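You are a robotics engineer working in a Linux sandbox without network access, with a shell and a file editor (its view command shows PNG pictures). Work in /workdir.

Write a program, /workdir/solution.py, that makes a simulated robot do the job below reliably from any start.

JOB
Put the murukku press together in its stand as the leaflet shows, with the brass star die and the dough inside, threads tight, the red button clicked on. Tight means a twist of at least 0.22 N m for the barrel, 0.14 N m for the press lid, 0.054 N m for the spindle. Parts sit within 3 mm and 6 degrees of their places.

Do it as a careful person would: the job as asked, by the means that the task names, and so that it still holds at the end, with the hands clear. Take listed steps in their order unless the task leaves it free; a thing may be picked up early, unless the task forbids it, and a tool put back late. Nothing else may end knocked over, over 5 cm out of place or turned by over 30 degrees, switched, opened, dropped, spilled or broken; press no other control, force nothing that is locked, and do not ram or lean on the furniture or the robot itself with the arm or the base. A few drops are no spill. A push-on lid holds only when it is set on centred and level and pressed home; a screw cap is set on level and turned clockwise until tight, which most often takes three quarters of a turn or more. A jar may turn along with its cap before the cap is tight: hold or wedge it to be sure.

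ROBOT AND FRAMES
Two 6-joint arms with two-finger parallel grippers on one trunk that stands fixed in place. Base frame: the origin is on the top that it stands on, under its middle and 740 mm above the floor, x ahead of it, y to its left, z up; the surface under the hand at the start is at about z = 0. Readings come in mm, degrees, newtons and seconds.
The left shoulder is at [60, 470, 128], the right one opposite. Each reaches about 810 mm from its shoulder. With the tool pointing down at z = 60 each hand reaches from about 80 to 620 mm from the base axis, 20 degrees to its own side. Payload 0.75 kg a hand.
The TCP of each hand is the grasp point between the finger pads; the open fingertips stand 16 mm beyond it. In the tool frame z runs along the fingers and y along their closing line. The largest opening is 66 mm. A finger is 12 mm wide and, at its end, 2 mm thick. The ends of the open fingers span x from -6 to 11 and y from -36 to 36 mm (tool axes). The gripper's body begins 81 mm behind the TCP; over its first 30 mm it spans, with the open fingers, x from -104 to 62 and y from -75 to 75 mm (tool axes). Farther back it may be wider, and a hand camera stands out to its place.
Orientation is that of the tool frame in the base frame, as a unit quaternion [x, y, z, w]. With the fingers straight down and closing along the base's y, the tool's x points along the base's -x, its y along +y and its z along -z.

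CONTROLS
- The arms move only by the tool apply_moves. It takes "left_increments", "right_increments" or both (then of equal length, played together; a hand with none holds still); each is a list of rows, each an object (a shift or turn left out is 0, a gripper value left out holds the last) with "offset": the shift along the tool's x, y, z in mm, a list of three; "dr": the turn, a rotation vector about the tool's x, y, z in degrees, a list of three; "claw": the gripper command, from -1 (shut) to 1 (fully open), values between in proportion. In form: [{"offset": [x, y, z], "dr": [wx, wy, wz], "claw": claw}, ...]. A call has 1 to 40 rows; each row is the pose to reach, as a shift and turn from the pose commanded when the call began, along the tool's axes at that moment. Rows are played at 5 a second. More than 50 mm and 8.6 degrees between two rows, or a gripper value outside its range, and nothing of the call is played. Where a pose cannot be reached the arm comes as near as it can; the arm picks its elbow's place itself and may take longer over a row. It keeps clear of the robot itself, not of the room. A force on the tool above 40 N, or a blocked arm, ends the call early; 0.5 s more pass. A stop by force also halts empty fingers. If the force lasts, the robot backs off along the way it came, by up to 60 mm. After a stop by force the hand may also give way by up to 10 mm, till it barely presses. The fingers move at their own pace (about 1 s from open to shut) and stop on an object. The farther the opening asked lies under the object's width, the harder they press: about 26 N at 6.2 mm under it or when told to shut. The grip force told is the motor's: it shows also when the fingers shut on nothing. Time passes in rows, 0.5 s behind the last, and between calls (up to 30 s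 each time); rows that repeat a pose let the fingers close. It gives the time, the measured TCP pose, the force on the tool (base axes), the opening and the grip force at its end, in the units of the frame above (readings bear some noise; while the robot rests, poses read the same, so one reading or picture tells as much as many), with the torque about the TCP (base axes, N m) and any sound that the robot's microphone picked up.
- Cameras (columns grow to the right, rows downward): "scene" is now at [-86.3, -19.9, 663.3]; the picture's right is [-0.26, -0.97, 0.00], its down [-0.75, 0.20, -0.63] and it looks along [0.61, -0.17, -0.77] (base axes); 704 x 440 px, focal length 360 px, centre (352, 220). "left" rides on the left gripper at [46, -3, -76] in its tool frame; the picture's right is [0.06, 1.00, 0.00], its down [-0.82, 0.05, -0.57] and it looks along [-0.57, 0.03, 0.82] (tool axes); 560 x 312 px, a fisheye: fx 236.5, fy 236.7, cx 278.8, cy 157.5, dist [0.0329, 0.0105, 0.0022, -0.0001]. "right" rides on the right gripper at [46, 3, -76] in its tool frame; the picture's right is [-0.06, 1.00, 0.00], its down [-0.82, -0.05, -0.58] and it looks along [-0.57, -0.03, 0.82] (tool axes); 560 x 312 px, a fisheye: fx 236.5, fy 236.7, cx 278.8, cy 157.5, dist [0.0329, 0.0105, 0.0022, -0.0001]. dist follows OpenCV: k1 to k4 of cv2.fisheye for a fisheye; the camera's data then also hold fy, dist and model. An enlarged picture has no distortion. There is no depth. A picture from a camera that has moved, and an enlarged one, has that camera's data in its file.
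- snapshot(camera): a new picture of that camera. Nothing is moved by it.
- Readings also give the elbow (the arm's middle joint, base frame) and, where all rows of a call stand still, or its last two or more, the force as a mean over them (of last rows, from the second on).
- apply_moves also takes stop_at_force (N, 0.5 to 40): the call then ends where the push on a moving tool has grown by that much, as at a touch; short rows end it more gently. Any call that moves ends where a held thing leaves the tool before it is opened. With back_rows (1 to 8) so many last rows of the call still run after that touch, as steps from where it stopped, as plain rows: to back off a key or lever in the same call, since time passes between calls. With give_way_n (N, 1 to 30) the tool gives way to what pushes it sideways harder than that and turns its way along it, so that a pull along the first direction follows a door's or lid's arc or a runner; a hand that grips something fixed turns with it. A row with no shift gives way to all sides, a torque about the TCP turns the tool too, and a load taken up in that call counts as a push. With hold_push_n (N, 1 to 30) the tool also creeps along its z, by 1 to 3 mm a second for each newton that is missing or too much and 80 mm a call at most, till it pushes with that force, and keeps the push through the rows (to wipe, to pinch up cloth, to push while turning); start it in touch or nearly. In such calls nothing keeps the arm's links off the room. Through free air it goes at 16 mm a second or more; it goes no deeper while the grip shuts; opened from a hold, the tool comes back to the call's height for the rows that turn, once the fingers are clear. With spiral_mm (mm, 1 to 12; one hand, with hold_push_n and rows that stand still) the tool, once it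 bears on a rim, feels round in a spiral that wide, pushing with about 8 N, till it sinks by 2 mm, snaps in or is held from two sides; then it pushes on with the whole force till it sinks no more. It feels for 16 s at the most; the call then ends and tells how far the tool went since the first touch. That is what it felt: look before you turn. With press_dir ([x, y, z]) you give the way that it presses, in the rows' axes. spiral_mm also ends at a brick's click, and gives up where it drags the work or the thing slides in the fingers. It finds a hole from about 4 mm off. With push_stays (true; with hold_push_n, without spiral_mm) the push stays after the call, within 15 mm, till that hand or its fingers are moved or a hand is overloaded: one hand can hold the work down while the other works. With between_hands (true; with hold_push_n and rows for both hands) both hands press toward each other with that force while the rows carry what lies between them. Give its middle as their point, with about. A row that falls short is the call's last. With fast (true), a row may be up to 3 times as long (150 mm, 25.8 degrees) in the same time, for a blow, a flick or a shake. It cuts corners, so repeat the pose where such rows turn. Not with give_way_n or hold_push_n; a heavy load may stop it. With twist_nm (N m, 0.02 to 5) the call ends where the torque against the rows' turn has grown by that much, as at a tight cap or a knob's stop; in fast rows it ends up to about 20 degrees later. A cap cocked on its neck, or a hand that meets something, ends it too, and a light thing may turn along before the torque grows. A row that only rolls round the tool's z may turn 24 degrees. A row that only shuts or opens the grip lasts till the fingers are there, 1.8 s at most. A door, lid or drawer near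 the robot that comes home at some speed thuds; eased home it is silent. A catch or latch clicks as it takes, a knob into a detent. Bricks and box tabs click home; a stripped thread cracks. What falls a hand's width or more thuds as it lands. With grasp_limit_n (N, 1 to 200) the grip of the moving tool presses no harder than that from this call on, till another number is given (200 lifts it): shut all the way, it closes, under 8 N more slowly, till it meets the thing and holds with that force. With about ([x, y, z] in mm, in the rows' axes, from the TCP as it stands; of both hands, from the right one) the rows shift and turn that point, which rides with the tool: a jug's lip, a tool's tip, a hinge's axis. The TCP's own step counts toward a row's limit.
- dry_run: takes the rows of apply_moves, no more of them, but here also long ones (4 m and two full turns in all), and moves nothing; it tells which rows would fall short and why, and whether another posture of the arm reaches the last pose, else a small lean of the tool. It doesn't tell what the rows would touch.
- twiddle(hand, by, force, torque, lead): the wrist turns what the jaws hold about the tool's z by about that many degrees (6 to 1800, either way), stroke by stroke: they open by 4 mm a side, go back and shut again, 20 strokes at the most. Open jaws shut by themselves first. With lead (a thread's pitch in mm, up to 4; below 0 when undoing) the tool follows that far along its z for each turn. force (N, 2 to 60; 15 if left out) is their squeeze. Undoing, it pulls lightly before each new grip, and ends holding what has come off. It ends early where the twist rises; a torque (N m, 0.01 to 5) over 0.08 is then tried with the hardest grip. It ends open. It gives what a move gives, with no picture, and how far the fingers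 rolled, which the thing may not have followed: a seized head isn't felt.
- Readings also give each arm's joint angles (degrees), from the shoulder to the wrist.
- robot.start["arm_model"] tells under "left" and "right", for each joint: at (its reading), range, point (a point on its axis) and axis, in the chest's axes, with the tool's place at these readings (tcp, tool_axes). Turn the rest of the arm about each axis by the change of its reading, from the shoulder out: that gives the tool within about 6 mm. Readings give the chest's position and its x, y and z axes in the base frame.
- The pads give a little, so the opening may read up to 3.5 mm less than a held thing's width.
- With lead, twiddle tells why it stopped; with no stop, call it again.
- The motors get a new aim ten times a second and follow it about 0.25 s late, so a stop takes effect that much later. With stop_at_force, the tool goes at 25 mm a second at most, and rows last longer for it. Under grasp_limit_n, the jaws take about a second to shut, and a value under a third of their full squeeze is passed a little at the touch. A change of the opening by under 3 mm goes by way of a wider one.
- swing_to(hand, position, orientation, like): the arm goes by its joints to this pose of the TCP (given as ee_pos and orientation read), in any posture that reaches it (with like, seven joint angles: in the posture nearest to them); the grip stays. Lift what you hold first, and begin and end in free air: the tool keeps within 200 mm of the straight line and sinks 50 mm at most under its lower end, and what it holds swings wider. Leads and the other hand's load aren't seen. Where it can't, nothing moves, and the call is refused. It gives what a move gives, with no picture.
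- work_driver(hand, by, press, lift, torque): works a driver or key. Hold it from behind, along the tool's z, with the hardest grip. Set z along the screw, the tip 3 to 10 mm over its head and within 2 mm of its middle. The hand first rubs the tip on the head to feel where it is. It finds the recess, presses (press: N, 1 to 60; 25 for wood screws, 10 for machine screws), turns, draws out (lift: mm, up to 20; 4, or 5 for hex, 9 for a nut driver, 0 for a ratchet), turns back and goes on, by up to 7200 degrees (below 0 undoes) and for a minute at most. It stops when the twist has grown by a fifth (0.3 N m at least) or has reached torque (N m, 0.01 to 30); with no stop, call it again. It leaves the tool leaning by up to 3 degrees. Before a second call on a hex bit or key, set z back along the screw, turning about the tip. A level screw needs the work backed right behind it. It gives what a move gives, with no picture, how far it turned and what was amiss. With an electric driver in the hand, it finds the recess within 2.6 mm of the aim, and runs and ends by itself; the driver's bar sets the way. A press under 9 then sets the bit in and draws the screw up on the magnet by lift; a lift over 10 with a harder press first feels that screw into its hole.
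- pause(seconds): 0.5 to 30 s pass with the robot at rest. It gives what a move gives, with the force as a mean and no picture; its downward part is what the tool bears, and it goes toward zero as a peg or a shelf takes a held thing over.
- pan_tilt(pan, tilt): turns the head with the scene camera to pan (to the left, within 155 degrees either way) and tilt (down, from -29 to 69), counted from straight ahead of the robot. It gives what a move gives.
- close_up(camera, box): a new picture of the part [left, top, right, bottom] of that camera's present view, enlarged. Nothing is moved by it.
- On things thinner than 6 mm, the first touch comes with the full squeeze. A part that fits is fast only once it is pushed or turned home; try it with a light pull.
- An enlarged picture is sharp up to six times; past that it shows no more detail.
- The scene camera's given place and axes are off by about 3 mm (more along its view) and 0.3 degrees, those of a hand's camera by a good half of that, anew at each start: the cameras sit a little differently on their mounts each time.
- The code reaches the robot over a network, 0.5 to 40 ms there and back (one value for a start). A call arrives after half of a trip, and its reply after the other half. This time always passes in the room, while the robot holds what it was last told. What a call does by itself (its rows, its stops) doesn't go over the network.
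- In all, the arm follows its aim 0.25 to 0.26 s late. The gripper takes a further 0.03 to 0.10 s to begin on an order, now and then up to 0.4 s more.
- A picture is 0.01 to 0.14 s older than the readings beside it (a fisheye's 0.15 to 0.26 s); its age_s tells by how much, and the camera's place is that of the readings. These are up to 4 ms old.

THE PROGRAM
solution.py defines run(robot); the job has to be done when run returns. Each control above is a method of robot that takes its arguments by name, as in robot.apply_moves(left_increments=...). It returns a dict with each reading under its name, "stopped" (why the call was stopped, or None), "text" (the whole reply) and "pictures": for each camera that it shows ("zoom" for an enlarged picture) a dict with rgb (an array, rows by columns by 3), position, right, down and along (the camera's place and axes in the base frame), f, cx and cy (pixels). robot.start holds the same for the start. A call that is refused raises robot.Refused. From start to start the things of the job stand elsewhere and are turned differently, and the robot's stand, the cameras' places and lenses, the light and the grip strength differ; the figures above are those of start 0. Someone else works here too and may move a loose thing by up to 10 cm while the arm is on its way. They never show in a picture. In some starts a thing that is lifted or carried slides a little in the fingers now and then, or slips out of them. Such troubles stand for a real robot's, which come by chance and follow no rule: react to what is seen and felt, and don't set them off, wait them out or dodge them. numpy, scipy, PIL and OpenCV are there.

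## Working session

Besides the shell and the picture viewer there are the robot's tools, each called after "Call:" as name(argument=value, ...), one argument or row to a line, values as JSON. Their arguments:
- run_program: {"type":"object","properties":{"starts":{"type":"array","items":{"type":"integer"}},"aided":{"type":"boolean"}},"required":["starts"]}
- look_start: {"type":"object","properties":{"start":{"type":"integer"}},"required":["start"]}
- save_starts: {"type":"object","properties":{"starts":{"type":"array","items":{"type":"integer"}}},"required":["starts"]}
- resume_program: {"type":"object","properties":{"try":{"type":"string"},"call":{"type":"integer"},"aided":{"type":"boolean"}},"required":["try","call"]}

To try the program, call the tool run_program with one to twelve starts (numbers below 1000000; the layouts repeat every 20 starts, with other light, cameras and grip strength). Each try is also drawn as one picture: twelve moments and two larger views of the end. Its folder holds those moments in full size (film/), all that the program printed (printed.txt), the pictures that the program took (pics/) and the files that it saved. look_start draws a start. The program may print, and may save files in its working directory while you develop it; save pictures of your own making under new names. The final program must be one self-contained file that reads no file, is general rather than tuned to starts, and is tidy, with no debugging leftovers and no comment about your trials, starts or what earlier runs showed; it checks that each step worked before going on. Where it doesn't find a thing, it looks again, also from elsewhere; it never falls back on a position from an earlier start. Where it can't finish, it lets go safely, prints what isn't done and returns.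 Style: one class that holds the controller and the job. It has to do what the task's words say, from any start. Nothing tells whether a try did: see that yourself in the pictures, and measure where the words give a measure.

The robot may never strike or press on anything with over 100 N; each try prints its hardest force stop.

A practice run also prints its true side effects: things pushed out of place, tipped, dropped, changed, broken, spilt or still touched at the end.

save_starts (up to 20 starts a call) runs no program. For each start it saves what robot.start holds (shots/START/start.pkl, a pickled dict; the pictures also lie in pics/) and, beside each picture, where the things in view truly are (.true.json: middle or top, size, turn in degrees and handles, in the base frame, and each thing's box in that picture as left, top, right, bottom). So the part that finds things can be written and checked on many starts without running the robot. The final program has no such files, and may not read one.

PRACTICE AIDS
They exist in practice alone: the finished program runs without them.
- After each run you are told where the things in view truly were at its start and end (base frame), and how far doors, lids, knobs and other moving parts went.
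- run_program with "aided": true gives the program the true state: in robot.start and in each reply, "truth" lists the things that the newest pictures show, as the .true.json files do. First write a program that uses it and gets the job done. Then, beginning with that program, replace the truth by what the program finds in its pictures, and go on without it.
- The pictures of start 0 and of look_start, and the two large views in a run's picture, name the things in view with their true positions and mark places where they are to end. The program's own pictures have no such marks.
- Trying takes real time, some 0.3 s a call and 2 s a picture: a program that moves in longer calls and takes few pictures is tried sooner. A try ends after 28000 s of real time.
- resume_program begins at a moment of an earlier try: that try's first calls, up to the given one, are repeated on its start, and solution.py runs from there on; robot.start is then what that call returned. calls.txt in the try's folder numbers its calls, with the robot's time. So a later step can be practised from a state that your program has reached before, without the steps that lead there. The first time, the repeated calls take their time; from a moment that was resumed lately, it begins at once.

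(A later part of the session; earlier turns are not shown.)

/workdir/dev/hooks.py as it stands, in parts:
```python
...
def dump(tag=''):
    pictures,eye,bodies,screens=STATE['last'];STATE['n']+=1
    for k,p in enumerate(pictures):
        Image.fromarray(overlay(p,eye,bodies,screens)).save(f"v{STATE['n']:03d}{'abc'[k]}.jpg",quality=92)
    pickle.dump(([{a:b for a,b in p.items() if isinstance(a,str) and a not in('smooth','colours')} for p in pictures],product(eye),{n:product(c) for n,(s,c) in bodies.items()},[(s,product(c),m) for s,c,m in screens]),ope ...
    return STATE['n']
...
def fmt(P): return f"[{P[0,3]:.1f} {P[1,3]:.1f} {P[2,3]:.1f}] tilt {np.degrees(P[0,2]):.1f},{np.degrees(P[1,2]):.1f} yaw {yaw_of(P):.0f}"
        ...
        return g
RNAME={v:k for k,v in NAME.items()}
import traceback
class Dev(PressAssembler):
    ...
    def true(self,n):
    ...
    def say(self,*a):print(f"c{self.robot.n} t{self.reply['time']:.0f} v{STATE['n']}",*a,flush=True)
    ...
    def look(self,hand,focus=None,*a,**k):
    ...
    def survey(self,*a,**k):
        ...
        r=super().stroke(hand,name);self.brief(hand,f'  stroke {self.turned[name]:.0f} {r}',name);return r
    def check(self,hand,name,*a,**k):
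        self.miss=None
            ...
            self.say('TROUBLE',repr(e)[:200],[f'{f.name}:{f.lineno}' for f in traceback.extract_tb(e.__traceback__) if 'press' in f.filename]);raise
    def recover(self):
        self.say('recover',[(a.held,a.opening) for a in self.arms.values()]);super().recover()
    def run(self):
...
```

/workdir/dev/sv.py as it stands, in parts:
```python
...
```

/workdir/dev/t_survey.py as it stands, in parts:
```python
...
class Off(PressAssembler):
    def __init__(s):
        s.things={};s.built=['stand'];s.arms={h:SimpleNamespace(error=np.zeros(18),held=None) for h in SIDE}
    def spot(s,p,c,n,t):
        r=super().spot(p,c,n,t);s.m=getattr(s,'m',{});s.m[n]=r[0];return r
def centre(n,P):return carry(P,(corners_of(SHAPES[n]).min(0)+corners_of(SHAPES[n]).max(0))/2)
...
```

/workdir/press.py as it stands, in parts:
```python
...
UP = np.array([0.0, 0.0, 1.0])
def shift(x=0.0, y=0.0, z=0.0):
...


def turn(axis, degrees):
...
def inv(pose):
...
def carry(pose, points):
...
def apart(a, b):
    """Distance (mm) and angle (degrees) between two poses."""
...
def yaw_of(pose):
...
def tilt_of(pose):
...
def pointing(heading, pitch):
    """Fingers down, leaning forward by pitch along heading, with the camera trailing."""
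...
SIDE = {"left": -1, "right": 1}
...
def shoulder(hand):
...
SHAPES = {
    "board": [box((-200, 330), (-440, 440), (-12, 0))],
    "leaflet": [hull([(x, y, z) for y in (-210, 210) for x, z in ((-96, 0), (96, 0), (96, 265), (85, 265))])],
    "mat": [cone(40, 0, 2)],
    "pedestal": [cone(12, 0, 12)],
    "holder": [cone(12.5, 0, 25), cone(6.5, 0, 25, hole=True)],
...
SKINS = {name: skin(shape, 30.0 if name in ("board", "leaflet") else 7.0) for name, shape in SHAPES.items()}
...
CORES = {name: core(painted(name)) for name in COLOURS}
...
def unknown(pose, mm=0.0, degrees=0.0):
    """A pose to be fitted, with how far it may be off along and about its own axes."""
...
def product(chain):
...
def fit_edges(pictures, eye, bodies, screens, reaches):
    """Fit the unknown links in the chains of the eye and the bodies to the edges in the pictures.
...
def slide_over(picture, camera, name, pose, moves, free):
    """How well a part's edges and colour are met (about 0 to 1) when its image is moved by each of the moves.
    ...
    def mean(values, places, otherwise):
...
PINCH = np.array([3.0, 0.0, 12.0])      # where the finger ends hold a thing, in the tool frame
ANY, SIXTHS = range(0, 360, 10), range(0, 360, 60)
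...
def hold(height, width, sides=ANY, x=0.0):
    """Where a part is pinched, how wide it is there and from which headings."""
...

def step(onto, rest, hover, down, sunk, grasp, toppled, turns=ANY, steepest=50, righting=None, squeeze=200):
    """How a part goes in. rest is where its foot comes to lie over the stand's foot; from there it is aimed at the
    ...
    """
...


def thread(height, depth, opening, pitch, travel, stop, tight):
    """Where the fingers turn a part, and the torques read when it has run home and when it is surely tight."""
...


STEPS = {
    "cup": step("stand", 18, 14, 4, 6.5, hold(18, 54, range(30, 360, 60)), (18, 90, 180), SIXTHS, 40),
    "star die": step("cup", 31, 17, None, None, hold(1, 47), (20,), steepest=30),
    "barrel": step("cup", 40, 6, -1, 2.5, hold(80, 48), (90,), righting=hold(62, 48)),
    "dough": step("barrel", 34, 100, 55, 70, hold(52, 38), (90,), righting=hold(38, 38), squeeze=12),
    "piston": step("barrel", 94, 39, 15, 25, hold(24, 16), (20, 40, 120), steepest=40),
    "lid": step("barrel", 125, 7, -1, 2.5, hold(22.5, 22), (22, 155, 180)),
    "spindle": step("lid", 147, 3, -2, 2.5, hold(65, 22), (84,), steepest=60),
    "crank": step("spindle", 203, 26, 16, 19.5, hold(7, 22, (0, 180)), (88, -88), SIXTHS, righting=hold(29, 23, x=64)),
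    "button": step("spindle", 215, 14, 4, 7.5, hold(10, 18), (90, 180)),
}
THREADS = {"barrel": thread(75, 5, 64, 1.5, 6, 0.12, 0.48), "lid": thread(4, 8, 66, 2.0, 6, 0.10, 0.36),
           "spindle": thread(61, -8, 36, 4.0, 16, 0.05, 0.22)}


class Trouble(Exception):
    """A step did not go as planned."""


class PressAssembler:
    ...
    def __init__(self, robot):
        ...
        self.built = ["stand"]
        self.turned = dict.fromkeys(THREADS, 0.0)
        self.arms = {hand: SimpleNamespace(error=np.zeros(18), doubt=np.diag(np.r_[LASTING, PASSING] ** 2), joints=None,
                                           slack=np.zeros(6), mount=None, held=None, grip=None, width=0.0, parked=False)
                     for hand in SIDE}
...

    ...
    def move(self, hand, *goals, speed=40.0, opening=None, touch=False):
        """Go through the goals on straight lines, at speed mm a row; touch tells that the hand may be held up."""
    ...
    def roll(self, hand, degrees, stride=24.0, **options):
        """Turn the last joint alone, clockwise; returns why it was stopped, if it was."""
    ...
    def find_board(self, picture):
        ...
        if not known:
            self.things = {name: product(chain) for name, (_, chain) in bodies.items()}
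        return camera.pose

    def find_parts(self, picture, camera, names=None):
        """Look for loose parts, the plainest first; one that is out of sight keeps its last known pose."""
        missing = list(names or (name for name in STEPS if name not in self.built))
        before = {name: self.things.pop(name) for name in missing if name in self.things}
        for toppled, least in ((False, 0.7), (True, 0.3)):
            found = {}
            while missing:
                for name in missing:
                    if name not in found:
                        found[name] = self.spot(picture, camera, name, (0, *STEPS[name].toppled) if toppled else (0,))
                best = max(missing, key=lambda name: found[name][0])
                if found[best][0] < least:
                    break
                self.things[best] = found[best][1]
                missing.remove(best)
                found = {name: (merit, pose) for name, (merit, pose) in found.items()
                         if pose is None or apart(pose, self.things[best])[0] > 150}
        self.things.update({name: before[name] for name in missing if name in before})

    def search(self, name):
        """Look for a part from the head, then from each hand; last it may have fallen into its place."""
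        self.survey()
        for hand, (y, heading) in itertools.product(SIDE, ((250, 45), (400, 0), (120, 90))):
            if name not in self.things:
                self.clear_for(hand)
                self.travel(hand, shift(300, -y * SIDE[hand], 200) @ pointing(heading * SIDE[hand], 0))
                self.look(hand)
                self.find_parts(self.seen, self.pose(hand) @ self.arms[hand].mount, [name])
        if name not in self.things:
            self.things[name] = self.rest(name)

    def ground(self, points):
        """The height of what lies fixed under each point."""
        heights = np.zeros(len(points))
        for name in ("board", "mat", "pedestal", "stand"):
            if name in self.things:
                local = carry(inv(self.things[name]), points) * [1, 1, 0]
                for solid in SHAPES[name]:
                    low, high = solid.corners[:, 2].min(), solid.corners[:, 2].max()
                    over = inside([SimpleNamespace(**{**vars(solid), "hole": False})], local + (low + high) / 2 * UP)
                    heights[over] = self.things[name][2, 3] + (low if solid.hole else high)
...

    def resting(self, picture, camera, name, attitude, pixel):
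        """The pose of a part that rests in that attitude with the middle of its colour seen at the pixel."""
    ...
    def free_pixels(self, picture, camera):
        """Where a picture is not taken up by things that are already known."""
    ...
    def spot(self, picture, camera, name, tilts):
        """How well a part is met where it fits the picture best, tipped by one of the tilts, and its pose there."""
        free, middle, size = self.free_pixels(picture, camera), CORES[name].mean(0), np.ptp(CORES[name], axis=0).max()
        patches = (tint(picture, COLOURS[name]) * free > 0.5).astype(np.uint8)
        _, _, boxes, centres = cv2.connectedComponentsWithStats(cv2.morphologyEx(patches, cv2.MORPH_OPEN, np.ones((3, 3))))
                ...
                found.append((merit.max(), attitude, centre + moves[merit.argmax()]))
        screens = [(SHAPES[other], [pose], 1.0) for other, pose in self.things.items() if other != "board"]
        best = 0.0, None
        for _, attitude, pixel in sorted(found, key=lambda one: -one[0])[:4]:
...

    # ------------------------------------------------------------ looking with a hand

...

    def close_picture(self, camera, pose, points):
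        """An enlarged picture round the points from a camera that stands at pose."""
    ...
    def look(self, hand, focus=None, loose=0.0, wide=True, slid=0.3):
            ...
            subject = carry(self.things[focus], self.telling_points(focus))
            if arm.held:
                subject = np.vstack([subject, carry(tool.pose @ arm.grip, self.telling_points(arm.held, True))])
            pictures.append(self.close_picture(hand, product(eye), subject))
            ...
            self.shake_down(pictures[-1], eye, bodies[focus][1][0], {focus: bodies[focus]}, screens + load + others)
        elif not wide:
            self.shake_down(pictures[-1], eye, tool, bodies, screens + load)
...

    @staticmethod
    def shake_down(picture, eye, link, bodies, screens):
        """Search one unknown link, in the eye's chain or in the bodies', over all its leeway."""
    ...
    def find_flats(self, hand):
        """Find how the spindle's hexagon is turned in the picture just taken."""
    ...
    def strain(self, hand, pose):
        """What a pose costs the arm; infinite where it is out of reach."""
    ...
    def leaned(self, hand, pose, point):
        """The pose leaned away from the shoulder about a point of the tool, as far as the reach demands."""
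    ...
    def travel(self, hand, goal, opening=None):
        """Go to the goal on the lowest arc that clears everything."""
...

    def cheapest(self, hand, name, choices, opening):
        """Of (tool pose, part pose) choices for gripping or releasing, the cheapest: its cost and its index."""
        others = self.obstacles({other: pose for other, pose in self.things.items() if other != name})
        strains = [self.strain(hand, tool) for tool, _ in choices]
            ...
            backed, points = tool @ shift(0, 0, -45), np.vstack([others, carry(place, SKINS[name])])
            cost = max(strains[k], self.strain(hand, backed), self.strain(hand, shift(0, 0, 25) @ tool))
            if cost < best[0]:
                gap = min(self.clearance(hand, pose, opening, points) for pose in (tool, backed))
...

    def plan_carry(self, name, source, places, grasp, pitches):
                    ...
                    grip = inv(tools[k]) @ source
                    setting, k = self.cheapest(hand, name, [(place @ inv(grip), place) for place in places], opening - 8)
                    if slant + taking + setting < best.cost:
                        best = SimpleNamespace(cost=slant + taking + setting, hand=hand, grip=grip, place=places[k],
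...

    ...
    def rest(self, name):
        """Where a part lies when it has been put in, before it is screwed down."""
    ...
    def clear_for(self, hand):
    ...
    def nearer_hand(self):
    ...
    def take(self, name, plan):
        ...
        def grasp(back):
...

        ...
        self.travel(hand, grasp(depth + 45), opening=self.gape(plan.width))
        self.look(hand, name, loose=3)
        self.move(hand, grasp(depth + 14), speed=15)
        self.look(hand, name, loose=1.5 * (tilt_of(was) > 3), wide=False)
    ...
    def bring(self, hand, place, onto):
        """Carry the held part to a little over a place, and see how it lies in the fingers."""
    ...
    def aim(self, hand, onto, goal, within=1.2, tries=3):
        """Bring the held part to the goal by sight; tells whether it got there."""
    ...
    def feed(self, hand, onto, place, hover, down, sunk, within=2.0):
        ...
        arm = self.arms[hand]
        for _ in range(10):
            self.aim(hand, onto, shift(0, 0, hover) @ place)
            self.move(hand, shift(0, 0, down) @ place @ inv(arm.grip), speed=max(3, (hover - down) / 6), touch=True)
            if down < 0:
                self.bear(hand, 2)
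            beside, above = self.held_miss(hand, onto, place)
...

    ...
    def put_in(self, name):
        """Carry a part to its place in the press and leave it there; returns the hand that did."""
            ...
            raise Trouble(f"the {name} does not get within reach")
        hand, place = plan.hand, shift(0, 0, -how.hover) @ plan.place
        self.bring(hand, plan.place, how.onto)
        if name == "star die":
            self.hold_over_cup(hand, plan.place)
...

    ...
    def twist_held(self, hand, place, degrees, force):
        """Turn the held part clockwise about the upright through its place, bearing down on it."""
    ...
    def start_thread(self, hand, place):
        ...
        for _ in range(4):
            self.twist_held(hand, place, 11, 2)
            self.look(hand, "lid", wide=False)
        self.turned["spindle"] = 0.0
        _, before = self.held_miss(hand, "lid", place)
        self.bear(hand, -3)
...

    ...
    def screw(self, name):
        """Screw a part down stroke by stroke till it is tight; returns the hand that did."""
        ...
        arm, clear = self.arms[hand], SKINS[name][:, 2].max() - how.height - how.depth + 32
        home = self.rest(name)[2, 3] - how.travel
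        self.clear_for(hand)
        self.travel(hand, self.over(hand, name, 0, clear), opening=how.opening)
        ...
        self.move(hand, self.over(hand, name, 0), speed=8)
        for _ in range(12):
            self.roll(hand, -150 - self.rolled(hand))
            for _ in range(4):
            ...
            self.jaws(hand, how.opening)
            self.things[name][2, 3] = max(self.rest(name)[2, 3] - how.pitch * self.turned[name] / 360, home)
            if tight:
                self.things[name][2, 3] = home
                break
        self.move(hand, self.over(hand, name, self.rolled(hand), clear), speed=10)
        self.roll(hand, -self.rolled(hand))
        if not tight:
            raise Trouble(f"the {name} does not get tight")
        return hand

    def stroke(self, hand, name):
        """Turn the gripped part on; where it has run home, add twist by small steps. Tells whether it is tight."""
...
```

```bash
cd /workdir; cp press.py dev/press_v2.py; python3 - <<'E'
s=open('press.py').read()
def rep(a,b,cnt=1):
    global s
    assert s.count(a)==cnt,(s.count(a),a)
    s=s.replace(a,b)
def block(start,end,new):
    global s
    i=s.index(start);j=s.index(end,i);s=s[:i]+new+s[j:]

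# steps table
block('def step(onto','def thread(','''def step(onto, rest, hover, down, sunk, grasp, toppled, turns=ANY, steepest=50, righting=None, squeeze=200, lean=5):
    """How a part goes in. rest is where its foot comes to lie over the stand's foot; from there it is aimed at the
    height hover, lowered toward down and taken as entered below sunk. toppled lists the tilts it may be found at;
    lean is the tilt in degrees that it may seem to have in its place.
    """
    return SimpleNamespace(**locals())


''')
block('STEPS = {','class Trouble','''STEPS = {
    "cup": step("stand", 18, 14, 4, 7, hold(18, 54, range(30, 360, 60)), (18, 90), SIXTHS, 40),
    "star die": step("cup", 31, 17, None, None, hold(1, 47), (20,), steepest=30, lean=10),
    "barrel": step("cup", 40, 6, -1, 2.5, hold(80, 48), (90,), righting=hold(62, 48)),
    "dough": step("barrel", 34, 100, 55, 70, hold(52, 38), (90,), righting=hold(38, 38), squeeze=12, lean=15),
    "piston": step("barrel", 94, 39, 15, 25, hold(24, 16), (20, 40, 120), steepest=40, lean=10),
    "lid": step("barrel", 125, 7, -1, 2.5, hold(22.5, 22), (22,)),
    "spindle": step("lid", 147, 3, -2, 2.5, hold(65, 22), (84,), steepest=60),
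    "crank": step("spindle", 203, 26, 16, 19.5, hold(7, 22, (0, 180)), (88, -88), SIXTHS, righting=hold(29, 23, x=64)),
    "button": step("spindle", 215, 14, 4, 7.5, hold(10, 18), (90,), lean=12),
}
THREADS = {"barrel": thread(75, 5, 64, 2.0, 6, 0.12, 0.48), "lid": thread(4, 8, 66, 2.0, 6, 0.10, 0.36),
           "spindle": thread(61, -8, 36, 4.0, 16, 0.05, 0.22)}
FIRST_TURN = 44.0       # degrees by which the hand that brings the spindle starts its thread


''')
rep('''        self.turned = dict.fromkeys(THREADS, 0.0)
''','''        self.turned = dict.fromkeys(THREADS, 0.0)
        self.dead_ends = []
''')

block('    def find_parts(','    def ground(','''    def find_parts(self, picture, camera, names=None):
        """Look for loose parts: where they were last seen, then all over, the plainest first.

        One that is out of sight keeps its last known pose.
        """
        missing = list(names or (name for name in STEPS if name not in self.built))
        before = {name: self.things.pop(name) for name in missing if name in self.things}
        for name, pose in before.items():
            merit, pose = self.refined(picture, camera, name, pose, self.free_pixels(picture, camera))
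            if merit > 0.4:
                self.things[name] = pose
                missing.remove(name)
        for toppled, least in ((False, 0.7), (True, 0.3)):
            found = {}
            while missing:
                for name in missing:
                    if name not in found:
                        found[name] = self.spot(picture, camera, name, (0, *STEPS[name].toppled) if toppled else (0,))
                best = max(missing, key=lambda name: found[name][0])
                if found[best][0] < least:
                    break
                self.things[best] = found[best][1]
                missing.remove(best)
                found = {name: (merit, pose) for name, (merit, pose) in found.items()
                         if pose is None or apart(pose, self.things[best])[0] > 150}
        self.things.update({name: before[name] for name in missing if name in before})

    def search(self, name):
        """Look for a part from the head, then in its place in the press, then from each hand."""
        self.survey()
        if name not in self.things:
            self.things[name] = self.rest(name)
            self.view(self.nearer_hand(), self.things[name], STEPS[name].hover)
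            self.sighted(self.nearer_hand(), name, 3)
        for hand, (y, heading) in itertools.product(SIDE, ((250, 45), (400, 0), (120, 90))):
            if name not in self.things:
                self.clear_for(hand)
                self.travel(hand, shift(300, -y * SIDE[hand], 200) @ pointing(heading * SIDE[hand], 0))
                self.look(hand)
                self.find_parts(self.seen, self.pose(hand) @ self.arms[hand].mount, [name])
        if name not in self.things:
            raise Trouble(f"the {name} is not in sight")

    def view(self, hand, pose, height):
        """Take a hand to where its camera looks steeply down on a place from well over that height."""
        outward = np.degrees(np.arctan2(*(pose[:3, 3] - shoulder(hand))[1::-1]))
        self.clear_for(hand)
        self.travel(hand, self.leaned(hand, shift(*pose[:3, 3] + (height + 55) * UP) @ pointing(outward, -10), PINCH))

    def sighted(self, hand, name, loose):
        """Whether a look shows the part about where it is thought to be; if not, that thought is given up."""
        try:
            self.look(hand, name, loose)
        except Trouble:
            return False
        return True

    def look_round(self, hand, name, pose):
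        """Look for a part near a pose at which the hand's camera has just missed it."""
        camera = self.pose(hand) @ self.arms[hand].mount
        around = pose[:3, 3] + list(itertools.product((-70, 70), (-70, 70), (0, 30)))
        self.find_parts(self.close_picture(hand, camera, around), camera, [name])
        self.dead_ends.append((name, pose))

''')

block('''        screens = [(SHAPES[other], [pose], 1.0) for other, pose in self.things.items() if other != "board"]
        best = 0.0, None''','    # ------------------------------------------------------------ looking with a hand','''        fits = [self.refined(picture, camera, name, self.resting(picture, camera, name, attitude, pixel), free)
                for _, attitude, pixel in sorted(found, key=lambda one: -one[0])[:4]]
        return max(fits, key=lambda one: one[0], default=(0.0, None))

    def refined(self, picture, camera, name, pose, free):
        """A part's pose fitted to the picture, with its merit; poses that a close look has refuted count less."""
        middle, upright = CORES[name].mean(0), tilt_of(pose) < 3
        link = unknown(pose @ shift(*middle), (4, 4, 0.1), (0, 0, 8)) if upright else unknown(pose @ shift(*middle), 3, 8)
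        bodies = {name: (SHAPES[name], [link, shift(*-middle)])}
        screens = [(SHAPES[other], [place], 1.0) for other, place in self.things.items() if other != "board"]
        met, _ = fit_edges([picture], [camera], bodies, screens, (4, 3, 2, 2, 1.5, 1))[name]
        pose = product(bodies[name][1])
        refuted = sum(other == name and np.abs(carry(place, SKINS[name]).mean(0) - carry(pose, SKINS[name]).mean(0)).max() < 12
                      and place[:3, 2] @ pose[:3, 2] > 0.97 for other, place in self.dead_ends)
        merit = met * slide_over(picture, camera, name, pose, np.zeros((1, 2)), free)[0]
        return merit * (1 if upright else 0.85) * 0.6 ** refuted, pose

''')
rep('''        free, middle, size = self.free_pixels(picture, camera), CORES[name].mean(0), np.ptp(CORES[name], axis=0).max()
''','''        free, size = self.free_pixels(picture, camera), np.ptp(CORES[name], axis=0).max()
''')
rep('''            self.things = {name: product(chain) for name, (_, chain) in bodies.items()}
''','''            self.things = {name: product(chain) for name, (_, chain) in bodies.items()}
            self.things.update({"spindle": self.things["holder"], "star die": self.things["pedestal"] @ shift(0, 0, 12)})
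''')

block('''        if arm.held:
            for leeway_mm in (slid, 3.0, 8.0):''','''        elif not wide:''','''        press = [(*body, 0.0) for name, body in bodies.items() if name in self.built]
        if arm.held:
            held = self.fit_grip(hand, pictures[-1], tool, screens + press, slid)
            load = [(*held[arm.held], 1.0)]
        if focus and loose:
            self.shake_down(pictures[-1], eye, bodies[focus][1][0], {focus: bodies[focus]}, screens + load + press)
''')
rep('''    @staticmethod
    def shake_down(''','''    def fit_grip(self, hand, picture, tool, screens, slid):
        """The held part as a body to be fitted; a wider slide counts only where it meets the picture clearly better."""
        arm, best = self.arms[hand], (-1.0, None)
        for mm in (slid, 3.0, 8.0):
            pinch = unknown(shift(*PINCH), (mm, 0.4, mm), 0.5 + mm * np.array([1, 2, 1]))
            chain = [tool.pose, pinch, shift(*-PINCH) @ arm.grip]
            eye, body = [tool.pose @ arm.mount], {arm.held: (SHAPES[arm.held], chain)}
            self.shake_down(picture, eye, pinch, body, screens)
            met, _ = fit_edges([picture], eye, body, screens, (1.5, 1, 0.6))[arm.held]
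            if met > best[0] + 0.15:
                best = met, {arm.held: (SHAPES[arm.held], [tool, *chain[1:]])}
            if best[0] > 0.75:
                break
        return best[1]

    @staticmethod
    def shake_down(''')

# sweep
rep('''    def cheapest(self, hand, name, choices, opening):
        """Of (tool pose, part pose) choices for gripping or releasing, the cheapest: its cost and its index."""
''','''    def cheapest(self, hand, name, choices, opening, sweep=0.0):
        """Of (tool pose, part pose) choices for gripping or releasing, the cheapest: its cost and its index.

        The arm has to be able to turn the part by sweep degrees to either side.
        """
''')
rep('''            cost = max(strains[k], self.strain(hand, backed), self.strain(hand, shift(0, 0, 25) @ tool))
''','''            swept = [place @ turn(2, angle) @ inv(place) @ tool for angle in (-sweep, sweep) if angle]
            cost = max(self.strain(hand, pose) for pose in (tool, backed, shift(0, 0, 25) @ tool, *swept))
''')
rep('''                    setting, k = self.cheapest(hand, name, [(place @ inv(grip), place) for place in places], opening - 8)
''','''                    setting, k = self.cheapest(hand, name, [(place @ inv(grip), place) for place in places], opening - 8,
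                                               FIRST_TURN / 2 * (name == "spindle"))
''')
rep('''        self.look(hand, name, loose=3)
        self.move(hand, grasp(depth + 14), speed=15)''','''        if not self.sighted(hand, name, 3):
            self.look_round(hand, name, was)
            raise Trouble(f"the {name} is not where it was")
        self.move(hand, grasp(depth + 14), speed=15)''')
rep('''        for _ in range(10):
            self.aim(hand, onto, shift(0, 0, hover) @ place)
            self.move(hand, shift(0, 0, down) @ place @ inv(arm.grip), speed=max(3, (hover - down) / 6), touch=True)
            if down < 0:
''','''        for _ in range(16):
            self.aim(hand, onto, shift(0, 0, hover) @ place, tries=2)
            self.move(hand, shift(0, 0, down) @ place @ inv(arm.grip), speed=max(3, (hover - down) / 6), touch=True)
            if down < 5:
''')
rep('''        hand, place = plan.hand, shift(0, 0, -how.hover) @ plan.place
        self.bring(hand, plan.place, how.onto)
''','''        hand, place = plan.hand, shift(0, 0, -how.hover) @ plan.place @ turn(2, FIRST_TURN / 2 * (name == "spindle"))
        self.bring(hand, shift(0, 0, how.hover) @ place, how.onto)
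''')
rep('''            self.twist_held(hand, place, 11, 2)
''','''            self.twist_held(hand, place, FIRST_TURN / 4, 2)
''')
rep('''        self.turned["spindle"] = 0.0
        _, before''','''        _, before''')

block('    def check(self','    def recover(','''    def sits(self, name):
        """Whether a part, as last seen, is in its place in the press."""
        middle, pose = SKINS[name].mean(0) * [0, 0, 1], self.things[name]
        miss = carry(pose, middle) - carry(self.seat(name), middle)
        self.miss = miss, tilt_of(pose)
        return np.hypot(*miss[:2]) < 3.5 and -6 < miss[2] < 3.5 and tilt_of(pose) < STEPS[name].lean

    def seat(self, name):
        """Where a part should be by now, going by how far it has been screwed down."""
        how = THREADS.get(name)
        return self.rest(name) @ shift(0, 0, -min(how.pitch * self.turned[name] / 360, how.travel) if how else 0)

    def check(self, hand, name):
        """See that a part sits in its place, at need with a second look from farther off."""
        for again in (False, True):
            self.things[name] = self.seat(name) @ turn(2, yaw_of(inv(self.seat(name)) @ self.things.get(name, np.eye(4))))
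            if again:
                self.move(hand, self.leaned(hand, shift(0, 0, 25) @ self.pose(hand) @ shift(-20), PINCH), speed=12)
            if self.sighted(hand, name, 2) and self.sits(name):
                self.things[name] = self.seat(name) @ turn(2, yaw_of(inv(self.seat(name)) @ self.things[name]))
                return
        raise Trouble(f"the {name} does not sit right")

    def fit(self, name):
        """Do the leaflet's step for one part."""
        if name not in self.things:
            self.search(name)
        if not self.sits(name) and self.turned.get(name, 0) < 90:
            self.check(self.put_in(name), name)
        if name in THREADS:
            hand = self.screw(name)
            self.check(hand, name)
        if name == "spindle":
            self.find_flats(hand)
        self.built.append(name)

''')
rep('''        home = self.rest(name)[2, 3] - how.travel
        self.clear_for(hand)''','''        self.things[name] = self.seat(name)
        self.clear_for(hand)''')
rep('''        for _ in range(12):
            self.roll(hand, -150''','''        for _ in range(int(1.5 * how.travel / how.pitch) + 4):
            self.roll(hand, -150''')
rep('''            self.things[name][2, 3] = max(self.rest(name)[2, 3] - how.pitch * self.turned[name] / 360, home)
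            if tight:
                self.things[name][2, 3] = home
                break
''','''            if tight:
                self.turned[name] = 360 * how.travel / how.pitch
            self.things[name] = self.seat(name)
            if tight:
                break
''')
rep('''        if not tight:
            raise Trouble(f"the {name} does not get tight")''','''        if not tight:
            self.turned[name] = 0.0
            self.things[name] = self.seat(name)
            self.sighted(hand, name, 3)
            raise Trouble(f"the {name} does not get tight")''')
open('press.py','w').write(s)

s=open('dev/hooks.py').read()
rep('''    def recover(self):
''','''    def find_flats(self,hand):
        super().find_flats(hand);dump();self.say('FLATS',self.met,'%.1f'%(yaw_of(self.things['spindle'])%60),self.true('spindle'))
    def look_round(self,hand,name,pose):
        super().look_round(hand,name,pose);self.say('look_round',name,fmt(self.things[name]) if name in self.things else None,self.true(name))
    def attempt(self,action,*a):
        try:return super().attempt(action,*a)
        except TimeoutError:return False
    def recover(self):
        self.troubles=getattr(self,'troubles',0)+1
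        if (self.troubles>LIMIT[0] or self.reply['time']>LIMIT[1]) and len(self.built)<10:raise TimeoutError
''')
rep('RNAME={v','LIMIT=[5,1200]\nRNAME={v')
rep('''    pickle.dump(([{a:b for a,b in p.items() if isinstance(a,str) and a not in('smooth','colours')}''','''    pickle.dump(([{a:b for a,b in p.items() if isinstance(a,str) and a not in('smooth','colours','tints')}''')
open('dev/hooks.py','w').write(s)
s=open('dev/t_survey.py').read()
rep("s.things={};s.built","s.dead_ends=[];s.m={};s.things={};s.built")
rep("    def spot(s,p,c,n,t):\n","    def refined(s,p,c,n,*a):\n        r=super().refined(p,c,n,*a);s.m[n]=r[0];return r\n    def spot(s,p,c,n,t):\n")
open('dev/t_survey.py','w').write(s)
E
(python3 dev/t_survey.py 0 1 2 3 4 5 6 7 8 > tmp/s1.txt 2>&1 &  python3 dev/t_survey.py 9 10 11 13 14 16 17 18 19 > tmp/s2.txt 2>&1; wait); cat tmp/s1.txt tmp/s2.txt
```

```text
0 off [-0. -0.] byaw 0.1 29.7 b-s [-0.7 -1.2] |cup 0.9 e0 |sta 0.8 e1 |bar 0.8 e1 |dou 1.0 e4 |pis 0.5 e9 t39/0 |lid 1.2 e1 |spi 0.6 e2 |cra 0.4 e5 t91/87 |but 1.3 e1 12s
1 off [-1. -1.] byaw 0.2 30.3 b-s [-0.3 -0.7] |cup 0.8 e1 t18/18 |sta 0.9 e2 |bar 0.9 e1 |dou 1.2 e3 |pis 1.2 e2 |lid 1.3 e1 |spi 0.7 e2 |cra 1.0 e3 |but 1.2 e2 14s
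2 off [3. 1.] byaw 0.1 30.1 b-s [-0.4 -0.7] |cup 0.5 e0 |sta 0.9 e1 |bar 0.9 e1 |dou 1.0 e4 |pis 0.8 e1 t27/31 |lid 1.0 e1 |spi 0.6 e1 |cra 0.7 e3 |but 1.1 e1 36s
3 off [2. 0.] byaw 0.2 30.1 b-s [-0.2 -0.7] |cup 0.9 e1 t0/4 |sta 0.9 e1 |bar 1.0 e1 |dou 1.0 e4 |pis 0.5 e1 |lid 1.2 e2 |spi 0.6 e2 |cra 0.8 e1 |but 1.2 e2 12s
4 off [-2.  1.] byaw 0.1 30.2 b-s [-0.4 -0.7] |cup 1.0 e1 |sta 0.9 e1 |bar 1.0 e1 |dou 1.0 e3 |pis 1.0 e1 |lid 1.1 e2 |spi 0.7 e1 |cra 1.0 e1 |but 0.0 NONE 12s
5 off [ 1. -3.] byaw -0.0 30.1 b-s [-0.4 -0.6] |cup 0.6 e1 |sta 0.9 e1 |bar 1.0 e2 |dou 1.1 e3 |pis 1.0 e3 |lid 1.2 e1 |spi 0.6 e1 |cra 1.0 e2 |but 1.3 e0 15s
6 off [ 0. -3.] byaw -0.1 31.1 b-s [-0.3 -0.5] |cup 0.9 e1 |sta 0.9 e1 |bar 0.9 e1 |dou 1.1 e4 |pis 1.0 e1 |lid 1.1 e0 |spi 0.6 e1 |cra 0.7 e1 |but 1.2 e0 14s
7 off [ 1. -3.] byaw -0.0 30.1 b-s [-0.2 -0.5] |cup 0.6 e1 |sta 0.7 e1 |bar 0.9 e1 |dou 1.1 e3 |pis 0.9 e2 |lid 1.1 e0 |spi 0.6 e1 |cra 0.8 e2 |but 0.8 e1 t0/11 18s
8 off [4. 1.] byaw 0.3 30.3 b-s [-0.4 -0.7] |cup 1.0 e1 |sta 0.5 e2 |bar 1.0 e1 |dou 1.2 e4 |pis 1.1 e4 |lid 1.1 e3 |spi 0.6 e2 |cra 1.0 e3 |but 1.3 e1 10s
9 off [ 2. -0.] byaw 0.2 30.3 b-s [-0.4 -0.7] |cup 1.0 e0 |sta 0.9 e1 |bar 1.0 e1 |dou 1.1 e5 |pis 1.2 e2 |lid 1.2 e1 |spi 0.7 e2 |cra 0.9 e2 |but 1.4 e0 7s
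10 off [-1.  1.] byaw 0.2 30.3 b-s [-0.3 -0.2] |cup 0.9 e1 |sta 0.9 e2 |bar 1.0 e1 |dou 1.0 e3 |pis 1.0 e3 |lid 1.2 e1 |spi 0.6 e2 |cra 0.9 e2 |but 1.2 e1 6s
11 off [ 1. -2.] byaw 0.0 30.0 b-s [-0.2 -0.7] |cup 0.9 e1 |sta 0.8 e1 |bar 0.5 e2 t91/90 |dou 1.0 e3 |pis 1.1 e3 |lid 0.9 e1 |spi 0.6 e1 |cra 0.8 e1 |but 1.2 e0 6s
13 off [-0. -2.] byaw 0.0 30.0 b-s [-0.3 -0.5] |cup 0.9 e1 |sta 0.9 e1 |bar 0.8 e1 |dou 1.0 e4 |pis 0.8 e6 t40/40 |lid 0.9 e0 |spi 0.5 e1 |cra 0.8 e2 |but 1.1 e1 13s
14 off [-2.  2.] byaw 0.2 30.2 b-s [-0.4 -0.6] |cup 1.0 e1 |sta 1.0 e2 |bar 0.9 e1 |dou 1.1 e3 |pis 0.8 e6 t42/42 |lid 1.2 e2 |spi 0.5 e2 |cra 0.6 e1 |but 1.2 e2 14s
16 off [4. 3.] byaw 0.5 30.5 b-s [-0.4 -0.5] |cup 0.9 e3 |sta 0.9 e2 |bar 0.9 e1 |dou 0.9 e6 |pis 1.1 e4 |lid 0.7 e1 |spi 0.7 e3 |cra 0.9 e3 |but 1.2 e2 12s
17 off [1. 1.] byaw -0.0 30.0 b-s [-0.3 -0.6] |cup 0.8 e1 |sta 0.9 e1 |bar 0.8 e1 |dou 1.1 e3 |pis 1.0 e1 |lid 1.2 e1 |spi 0.6 e1 |cra 0.7 e2 |but 1.1 e1 13s
18 off [ 1. -1.] byaw -0.0 29.8 b-s [-0.1 -0.6] |cup 1.0 e0 |sta 1.0 e1 |bar 0.9 e1 |dou 1.1 e3 |pis 1.1 e2 |lid 0.9 e1 t24/25 |spi 0.7 e1 |cra 0.7 e2 |but 1.2 e0 11s
19 off [ 3. -4.] byaw -0.1 30.0 b-s [-0.3 -0.7] |cup 0.7 e1 |sta 1.0 e1 |bar 0.9 e2 |dou 1.1 e3 |pis 1.2 e2 |lid 1.2 e1 |spi 0.7 e1 |cra 0.9 e2 |but 1.3 e0 18s
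```

Call:
run_program(
  starts=[0,1,2,4,8,11,14,16,18],
  aided=true,
)

```text
start 0: the program ran to its end; ended at 1264 s after 802 calls; force stops 1, the hardest at 42 N; side effects: none; picture: runs/022_start0/film.png
truly, at the start (base frame, mm): die cup middle [280.0, 38.0, 24.0], turned -2.0 degrees; star die middle [425.0, 280.0, 26.0], turned -90.0 degrees; dough roll middle [395.0, -282.0, 42.0], turned 179.0 degrees; piston middle [196.0, -62.0, 28.0], turned 110.0 degrees; press crank middle [175.0, -263.0, 18.0], turned 122.0 degrees; barrel middle [352.0, 218.0, 60.0], turned 50.0 degrees; press lid middle [331.0, -203.0, 26.0], turned 109.0 degrees; spindle middle [415.0, -220.0, 59.0], turned -90.0 degrees; end button middle [295.0, -67.0, 20.0], turned 25.0 degrees; iron stand middle [395.0, 30.0, 26.0], turned -90.0 degrees; press board middle [460.0, 30.0, 19.0], turned -90.0 degrees; ribbon die middle [425.0, 200.0, 26.0], turned -90.0 degrees; leaflet middle [628.0, 230.0, 145.0], turned -90.0 degrees; sev die middle [425.0, 360.0, 26.0], turned -90.0 degrees
truly, at the end (base frame, mm): die cup middle [396.0, 30.0, 42.0], turned 30.0 degrees; press crank middle [424.0, 10.0, 236.0], turned -34.0 degrees; barrel middle [396.0, 30.0, 93.0], turned 23.0 degrees; press lid middle [396.0, 30.0, 145.0], turned 130.0 degrees; spindle middle [396.0, 30.0, 190.0], turned -34.0 degrees; end button middle [295.0, -67.0, 20.0], turned 25.0 degrees; sev die middle [425.0, 360.0, 26.0], turned -90.0 degrees; iron stand middle [396.0, 30.0, 26.0], turned -90.0 degrees; press board middle [460.0, 30.0, 19.0], turned -90.0 degrees; ribbon die middle [425.0, 200.0, 26.0], turned -90.0 degrees; leaflet middle [628.0, 230.0, 145.0],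 turned -90.0 degrees

start 1: the program ran to its end; ended at 837 s after 519 calls; force stops 0; side effects: none; picture: runs/022_start1/film.png
truly, at the start (base frame, mm): die cup middle [184.0, 182.0, 21.0], turned 152.0 degrees; star die middle [425.0, 330.0, 26.0], turned -90.0 degrees; dough roll middle [212.0, 73.0, 42.0], turned 2.0 degrees; piston middle [373.0, -61.0, 28.0], turned 46.0 degrees; press crank middle [534.0, -247.0, 36.0], turned -108.0 degrees; barrel middle [336.0, 333.0, 60.0], turned -81.0 degrees; press lid middle [451.0, -33.0, 26.0], turned 89.0 degrees; spindle middle [415.0, -170.0, 59.0], turned -90.0 degrees; end button middle [505.0, -313.0, 20.0], turned 81.0 degrees; iron stand middle [395.0, 80.0, 26.0], turned -90.0 degrees; press board middle [460.0, 80.0, 19.0], turned -90.0 degrees; ribbon die middle [425.0, 250.0, 26.0], turned -90.0 degrees; leaflet middle [628.0, 280.0, 145.0], turned -90.0 degrees; sev die middle [425.0, 410.0, 26.0], turned -90.0 degrees
truly, at the end (base frame, mm): die cup middle [395.0, 80.0, 42.0], turned -153.0 degrees; press crank middle [534.0, -247.0, 36.0], turned -108.0 degrees; barrel middle [395.0, 80.0, 93.0], turned -127.0 degrees; press lid middle [395.0, 80.0, 145.0], turned 82.0 degrees; spindle middle [395.0, 80.0, 190.0], turned -57.0 degrees; end button middle [505.0, -313.0, 20.0], turned 81.0 degrees; sev die middle [425.0, 410.0, 26.0], turned -90.0 degrees; press board middle [460.0, 80.0, 19.0], turned -90.0 degrees; iron stand middle [395.0, 80.0, 26.0], turned -90.0 degrees; ribbon die middle [425.0, 250.0, 26.0], turned -90.0 degrees; leaflet middle [628.0, 280.0, 145.0], turned -90.0 degrees

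start 2: the program ran to its end; ended at 1070 s after 667 calls; force stops 0; side effects: none; picture: runs/022_start2/film.png
truly, at the start (base frame, mm): die cup middle [200.0, 101.0, 24.0], turned 13.0 degrees; star die middle [425.0, 330.0, 26.0], turned -90.0 degrees; dough roll middle [376.0, -311.0, 42.0], turned -88.0 degrees; piston middle [182.0, -8.0, 23.0], turned -144.0 degrees; press crank middle [438.0, -327.0, 36.0], turned 91.0 degrees; barrel middle [260.0, 329.0, 60.0], turned -172.0 degrees; press lid middle [196.0, -156.0, 26.0], turned 47.0 degrees; spindle middle [415.0, -170.0, 59.0], turned -90.0 degrees; end button middle [314.0, -243.0, 20.0], turned -106.0 degrees; iron stand middle [395.0, 80.0, 26.0], turned -90.0 degrees; press board middle [460.0, 80.0, 19.0], turned -90.0 degrees; ribbon die middle [425.0, 250.0, 26.0], turned -90.0 degrees
truly, at the end (base frame, mm): die cup middle [394.0, 81.0, 42.0], turned 29.0 degrees; press crank middle [398.0, 113.0, 238.0], turned 84.0 degrees; barrel middle [394.0, 81.0, 93.0], turned 154.0 degrees; press lid middle [394.0, 81.0, 145.0], turned -70.0 degrees; spindle middle [394.0, 81.0, 190.0], turned -91.0 degrees; end button middle [394.0, 81.0, 235.0], turned -176.0 degrees; sev die middle [425.0, 410.0, 26.0], turned -90.0 degrees; ribbon die middle [425.0, 250.0, 26.0], turned -90.0 degrees; leaflet middle [628.0, 280.0, 145.0], turned -90.0 degrees

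start 4: the program ran to its end; ended at 1078 s after 710 calls; force stops 0; side effects: none; picture: runs/022_start4/film.png
truly, at the start (base frame, mm): die cup middle [268.0, 230.0, 24.0], turned 168.0 degrees; star die middle [425.0, 330.0, 26.0], turned -90.0 degrees; dough roll middle [286.0, 142.0, 42.0], turned -142.0 degrees; piston middle [267.0, -92.0, 30.0], turned 33.0 degrees; press crank middle [364.0, -78.0, 36.0], turned -96.0 degrees; barrel middle [265.0, 388.0, 60.0], turned -144.0 degrees; press lid middle [385.0, -357.0, 26.0], turned 101.0 degrees; spindle middle [415.0, -170.0, 59.0], turned -90.0 degrees; end button middle [464.0, -194.0, 20.0], turned 175.0 degrees; iron stand middle [395.0, 80.0, 26.0], turned -90.0 degrees; ribbon die middle [425.0, 250.0, 26.0], turned -90.0 degrees; press board middle [460.0, 80.0, 19.0], turned -90.0 degrees; leaflet middle [628.0, 280.0, 145.0], turned -90.0 degrees; sev die middle [425.0, 410.0, 26.0], turned -90.0 degrees
truly, at the end (base frame, mm): die cup middle [395.0, 80.0, 42.0], turned 150.0 degrees; press crank middle [426.0, 68.0, 238.0], turned -20.0 degrees; barrel middle [395.0, 80.0, 93.0], turned 175.0 degrees; press lid middle [395.0, 80.0, 145.0], turned 118.0 degrees; spindle middle [395.0, 80.0, 190.0], turned -89.0 degrees; end button middle [395.0, 80.0, 235.0], turned 117.0 degrees; sev die middle [425.0, 410.0, 26.0], turned -90.0 degrees; ribbon die middle [425.0, 250.0, 26.0], turned -90.0 degrees; leaflet middle [628.0, 280.0, 145.0], turned -90.0 degrees

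start 8: the program ran to its end; ended at 787 s after 531 calls; force stops 3, the hardest at 40 N; side effects: press spindle is still touched; picture: runs/022_start8/film.png
truly, at the start (base frame, mm): die cup middle [205.0, 208.0, 24.0], turned 135.0 degrees; star die middle [425.0, 280.0, 26.0], turned -90.0 degrees; dough roll middle [219.0, -198.0, 42.0], turned 53.0 degrees; piston middle [272.0, -322.0, 28.0], turned -147.0 degrees; press crank middle [539.0, -94.0, 36.0], turned 104.0 degrees; barrel middle [331.0, 273.0, 60.0], turned -81.0 degrees; press lid middle [440.0, -388.0, 26.0], turned -39.0 degrees; spindle middle [415.0, -220.0, 59.0], turned -90.0 degrees; end button middle [365.0, -133.0, 20.0], turned -58.0 degrees; iron stand middle [395.0, 30.0, 26.0], turned -90.0 degrees; press board middle [460.0, 30.0, 19.0], turned -90.0 degrees; ribbon die middle [425.0, 200.0, 26.0], turned -90.0 degrees; leaflet middle [628.0, 230.0, 145.0], turned -90.0 degrees; sev die middle [425.0, 360.0, 26.0], turned -90.0 degrees
truly, at the end (base frame, mm): die cup middle [416.0, -79.0, 39.0], turned 179.0 degrees; piston middle [415.0, -160.0, 40.0], turned -179.0 degrees; press crank middle [539.0, -94.0, 36.0], turned 104.0 degrees; barrel middle [416.0, -130.0, 40.0], turned -177.0 degrees; press lid middle [415.0, -182.0, 41.0], turned -2.0 degrees; spindle middle [395.0, 32.0, 170.0], turned -96.0 degrees; end button middle [365.0, -133.0, 20.0], turned -58.0 degrees; iron stand middle [395.0, 30.0, 26.0], turned -90.0 degrees; press board middle [460.0, 30.0, 19.0], turned -90.0 degrees; ribbon die middle [425.0, 200.0, 26.0], turned -90.0 degrees; sev die middle [425.0, 360.0, 26.0], turned -90.0 degrees; leaflet middle [628.0,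 230.0, 145.0], turned -90.0 degrees

start 11: the program ran to its end; ended at 433 s after 331 calls; force stops 0; side effects: none; picture: runs/022_start11/film.png
truly, at the start (base frame, mm): die cup middle [200.0, 291.0, 24.0], turned -22.0 degrees; star die middle [425.0, 330.0, 26.0], turned -90.0 degrees; dough roll middle [249.0, 92.0, 42.0], turned 148.0 degrees; piston middle [479.0, -331.0, 28.0], turned 155.0 degrees; press crank middle [283.0, -273.0, 36.0], turned 85.0 degrees; barrel middle [138.0, 240.0, 24.0], turned 88.0 degrees; press lid middle [298.0, -89.0, 28.0], turned 36.0 degrees; spindle middle [415.0, -170.0, 59.0], turned -90.0 degrees; end button middle [380.0, -21.0, 20.0], turned -152.0 degrees; iron stand middle [395.0, 80.0, 26.0], turned -90.0 degrees; ribbon die middle [425.0, 250.0, 26.0], turned -90.0 degrees; press board middle [460.0, 80.0, 19.0], turned -90.0 degrees; sev die middle [425.0, 410.0, 26.0], turned -90.0 degrees; leaflet middle [628.0, 280.0, 145.0], turned -90.0 degrees
truly, at the end (base frame, mm): die cup middle [394.0, 80.0, 42.0], turned -30.0 degrees; star die middle [393.0, 80.0, 45.0], turned -131.0 degrees; dough roll middle [249.0, 92.0, 42.0], turned 148.0 degrees; piston middle [479.0, -331.0, 28.0], turned 155.0 degrees; press crank middle [283.0, -273.0, 36.0], turned 85.0 degrees; barrel middle [394.0, 79.0, 94.0], turned -6.0 degrees; press lid middle [298.0, -89.0, 28.0], turned 36.0 degrees; spindle middle [415.0, -170.0, 59.0], turned -90.0 degrees; end button middle [380.0, -21.0, 20.0], turned -152.0 degrees; iron stand middle [395.0, 80.0, 26.0], turned -90.0 degrees; press board middle [460.0, 80.0, 19.0], turned -90.0 degrees; ribbon die middle [425.0, 250.0, 26.0], turned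 -90.0 degrees; leaflet middle [628.0, 280.0, 145.0], turned -90.0 degrees; sev die middle [425.0, 410.0, 26.0], turned -90.0 degrees

start 14: the program ran to its end; ended at 737 s after 473 calls; force stops 3, the hardest at 46 N; side effects: press lid is still touched; press spindle is still touched; picture: runs/022_start14/film.png
truly, at the start (base frame, mm): die cup middle [332.0, 320.0, 24.0], turned 5.0 degrees; star die middle [425.0, 230.0, 26.0], turned -90.0 degrees; dough roll middle [267.0, -79.0, 42.0], turned 171.0 degrees; piston middle [185.0, -280.0, 24.0], turned 74.0 degrees; press crank middle [202.0, -35.0, 36.0], turned 95.0 degrees; barrel middle [277.0, 84.0, 60.0], turned -138.0 degrees; press lid middle [482.0, -245.0, 26.0], turned 18.0 degrees; spindle middle [415.0, -270.0, 59.0], turned -90.0 degrees; end button middle [473.0, -353.0, 20.0], turned 142.0 degrees; ribbon die middle [425.0, 150.0, 26.0], turned -90.0 degrees; iron stand middle [395.0, -20.0, 26.0], turned -90.0 degrees; press board middle [460.0, -20.0, 19.0], turned -90.0 degrees; sev die middle [425.0, 310.0, 26.0], turned -90.0 degrees; leaflet middle [628.0, 180.0, 145.0], turned -90.0 degrees
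truly, at the end (base frame, mm): die cup middle [436.0, -236.0, 26.0], turned -119.0 degrees; star die middle [435.0, -236.0, 28.0], turned 174.0 degrees; dough roll middle [432.0, -238.0, 60.0], turned 75.0 degrees; piston middle [432.0, -241.0, 106.0], turned -135.0 degrees; press crank middle [202.0, -35.0, 36.0], turned 95.0 degrees; barrel middle [433.0, -239.0, 77.0], turned 130.0 degrees; press lid middle [431.0, -241.0, 129.0], turned -53.0 degrees; spindle middle [428.0, -245.0, 189.0], turned -130.0 degrees; end button middle [473.0, -353.0, 20.0], turned 142.0 degrees; iron stand middle [395.0, -20.0, 26.0], turned -90.0 degrees; press board middle [460.0, -20.0, 19.0], turned -90.0 degrees; sev die middle [425.0, 310.0, 26.0], turned -90.0 degrees; ribbon die middle [425.0, 150.0, 26.0], turned -90.0 degrees

start 16: the program ran to its end; ended at 1045 s after 666 calls; force stops 1, the hardest at 42 N; side effects: none; picture: runs/022_start16/film.png
truly, at the start (base frame, mm): die cup middle [212.0, 379.0, 24.0], turned -91.0 degrees; star die middle [375.0, 280.0, 26.0], turned -90.0 degrees; dough roll middle [274.0, -389.0, 42.0], turned 28.0 degrees; piston middle [441.0, -292.0, 28.0], turned 86.0 degrees; press crank middle [360.0, -300.0, 36.0], turned -89.0 degrees; barrel middle [169.0, 159.0, 60.0], turned 30.0 degrees; press lid middle [149.0, 60.0, 26.0], turned -27.0 degrees; spindle middle [365.0, -220.0, 59.0], turned -90.0 degrees; end button middle [495.0, -110.0, 20.0], turned 27.0 degrees; iron stand middle [345.0, 30.0, 26.0], turned -90.0 degrees; press board middle [410.0, 30.0, 19.0], turned -90.0 degrees; ribbon die middle [375.0, 200.0, 26.0], turned -90.0 degrees; leaflet middle [578.0, 230.0, 145.0],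 turned -90.0 degrees; sev die middle [375.0, 360.0, 26.0], turned -90.0 degrees
truly, at the end (base frame, mm): die cup middle [346.0, 7.0, 68.0], turned 152.0 degrees; star die middle [346.0, 5.0, 67.0], turned 128.0 degrees; press crank middle [298.0, 121.0, 29.0], turned -2.0 degrees; barrel middle [336.0, -41.0, 54.0], turned -31.0 degrees; press lid middle [325.0, -90.0, 41.0], turned 14.0 degrees; spindle middle [316.0, -132.0, 29.0], turned -1.0 degrees; end button middle [495.0, -110.0, 20.0], turned 27.0 degrees; ribbon die middle [375.0, 200.0, 26.0], turned -90.0 degrees; iron stand middle [345.0, 30.0, 26.0], turned -90.0 degrees; press board middle [410.0, 30.0, 19.0], turned -90.0 degrees; sev die middle [375.0, 360.0, 26.0], turned -90.0 degrees; leaflet middle [578.0, 230.0, 145.0], turned -90.0 degrees

start 18: the program ran to its end; ended at 1396 s after 957 calls; force stops 0; side effects: none; picture: runs/022_start18/film.png
truly, at the start (base frame, mm): die cup middle [339.0, 226.0, 24.0], turned -66.0 degrees; star die middle [425.0, 330.0, 26.0], turned -90.0 degrees; dough roll middle [213.0, -82.0, 42.0], turned -63.0 degrees; piston middle [466.0, -126.0, 28.0], turned -108.0 degrees; press crank middle [361.0, -320.0, 36.0], turned -168.0 degrees; barrel middle [219.0, 248.0, 60.0], turned -86.0 degrees; press lid middle [188.0, 147.0, 24.0], turned 58.0 degrees; spindle middle [415.0, -170.0, 59.0], turned -90.0 degrees; end button middle [424.0, -41.0, 20.0], turned -86.0 degrees; iron stand middle [395.0, 80.0, 26.0], turned -90.0 degrees; ribbon die middle [425.0, 250.0, 26.0], turned -90.0 degrees; press board middle [460.0, 80.0, 19.0], turned -90.0 degrees; sev die middle [425.0, 410.0, 26.0], turned -90.0 degrees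; leaflet middle [628.0, 280.0, 145.0], turned -90.0 degrees
truly, at the end (base frame, mm): die cup middle [395.0, 79.0, 42.0], turned -91.0 degrees; press crank middle [366.0, 95.0, 238.0], turned 151.0 degrees; barrel middle [395.0, 79.0, 93.0], turned -89.0 degrees; press lid middle [395.0, 79.0, 145.0], turned 153.0 degrees; spindle middle [395.0, 79.0, 190.0], turned -89.0 degrees; end button middle [395.0, 79.0, 235.0], turned -132.0 degrees; sev die middle [425.0, 410.0, 26.0], turned -90.0 degrees; ribbon die middle [425.0, 250.0, 26.0], turned -90.0 degrees; leaflet middle [628.0, 280.0, 145.0], turned -90.0 degrees
```

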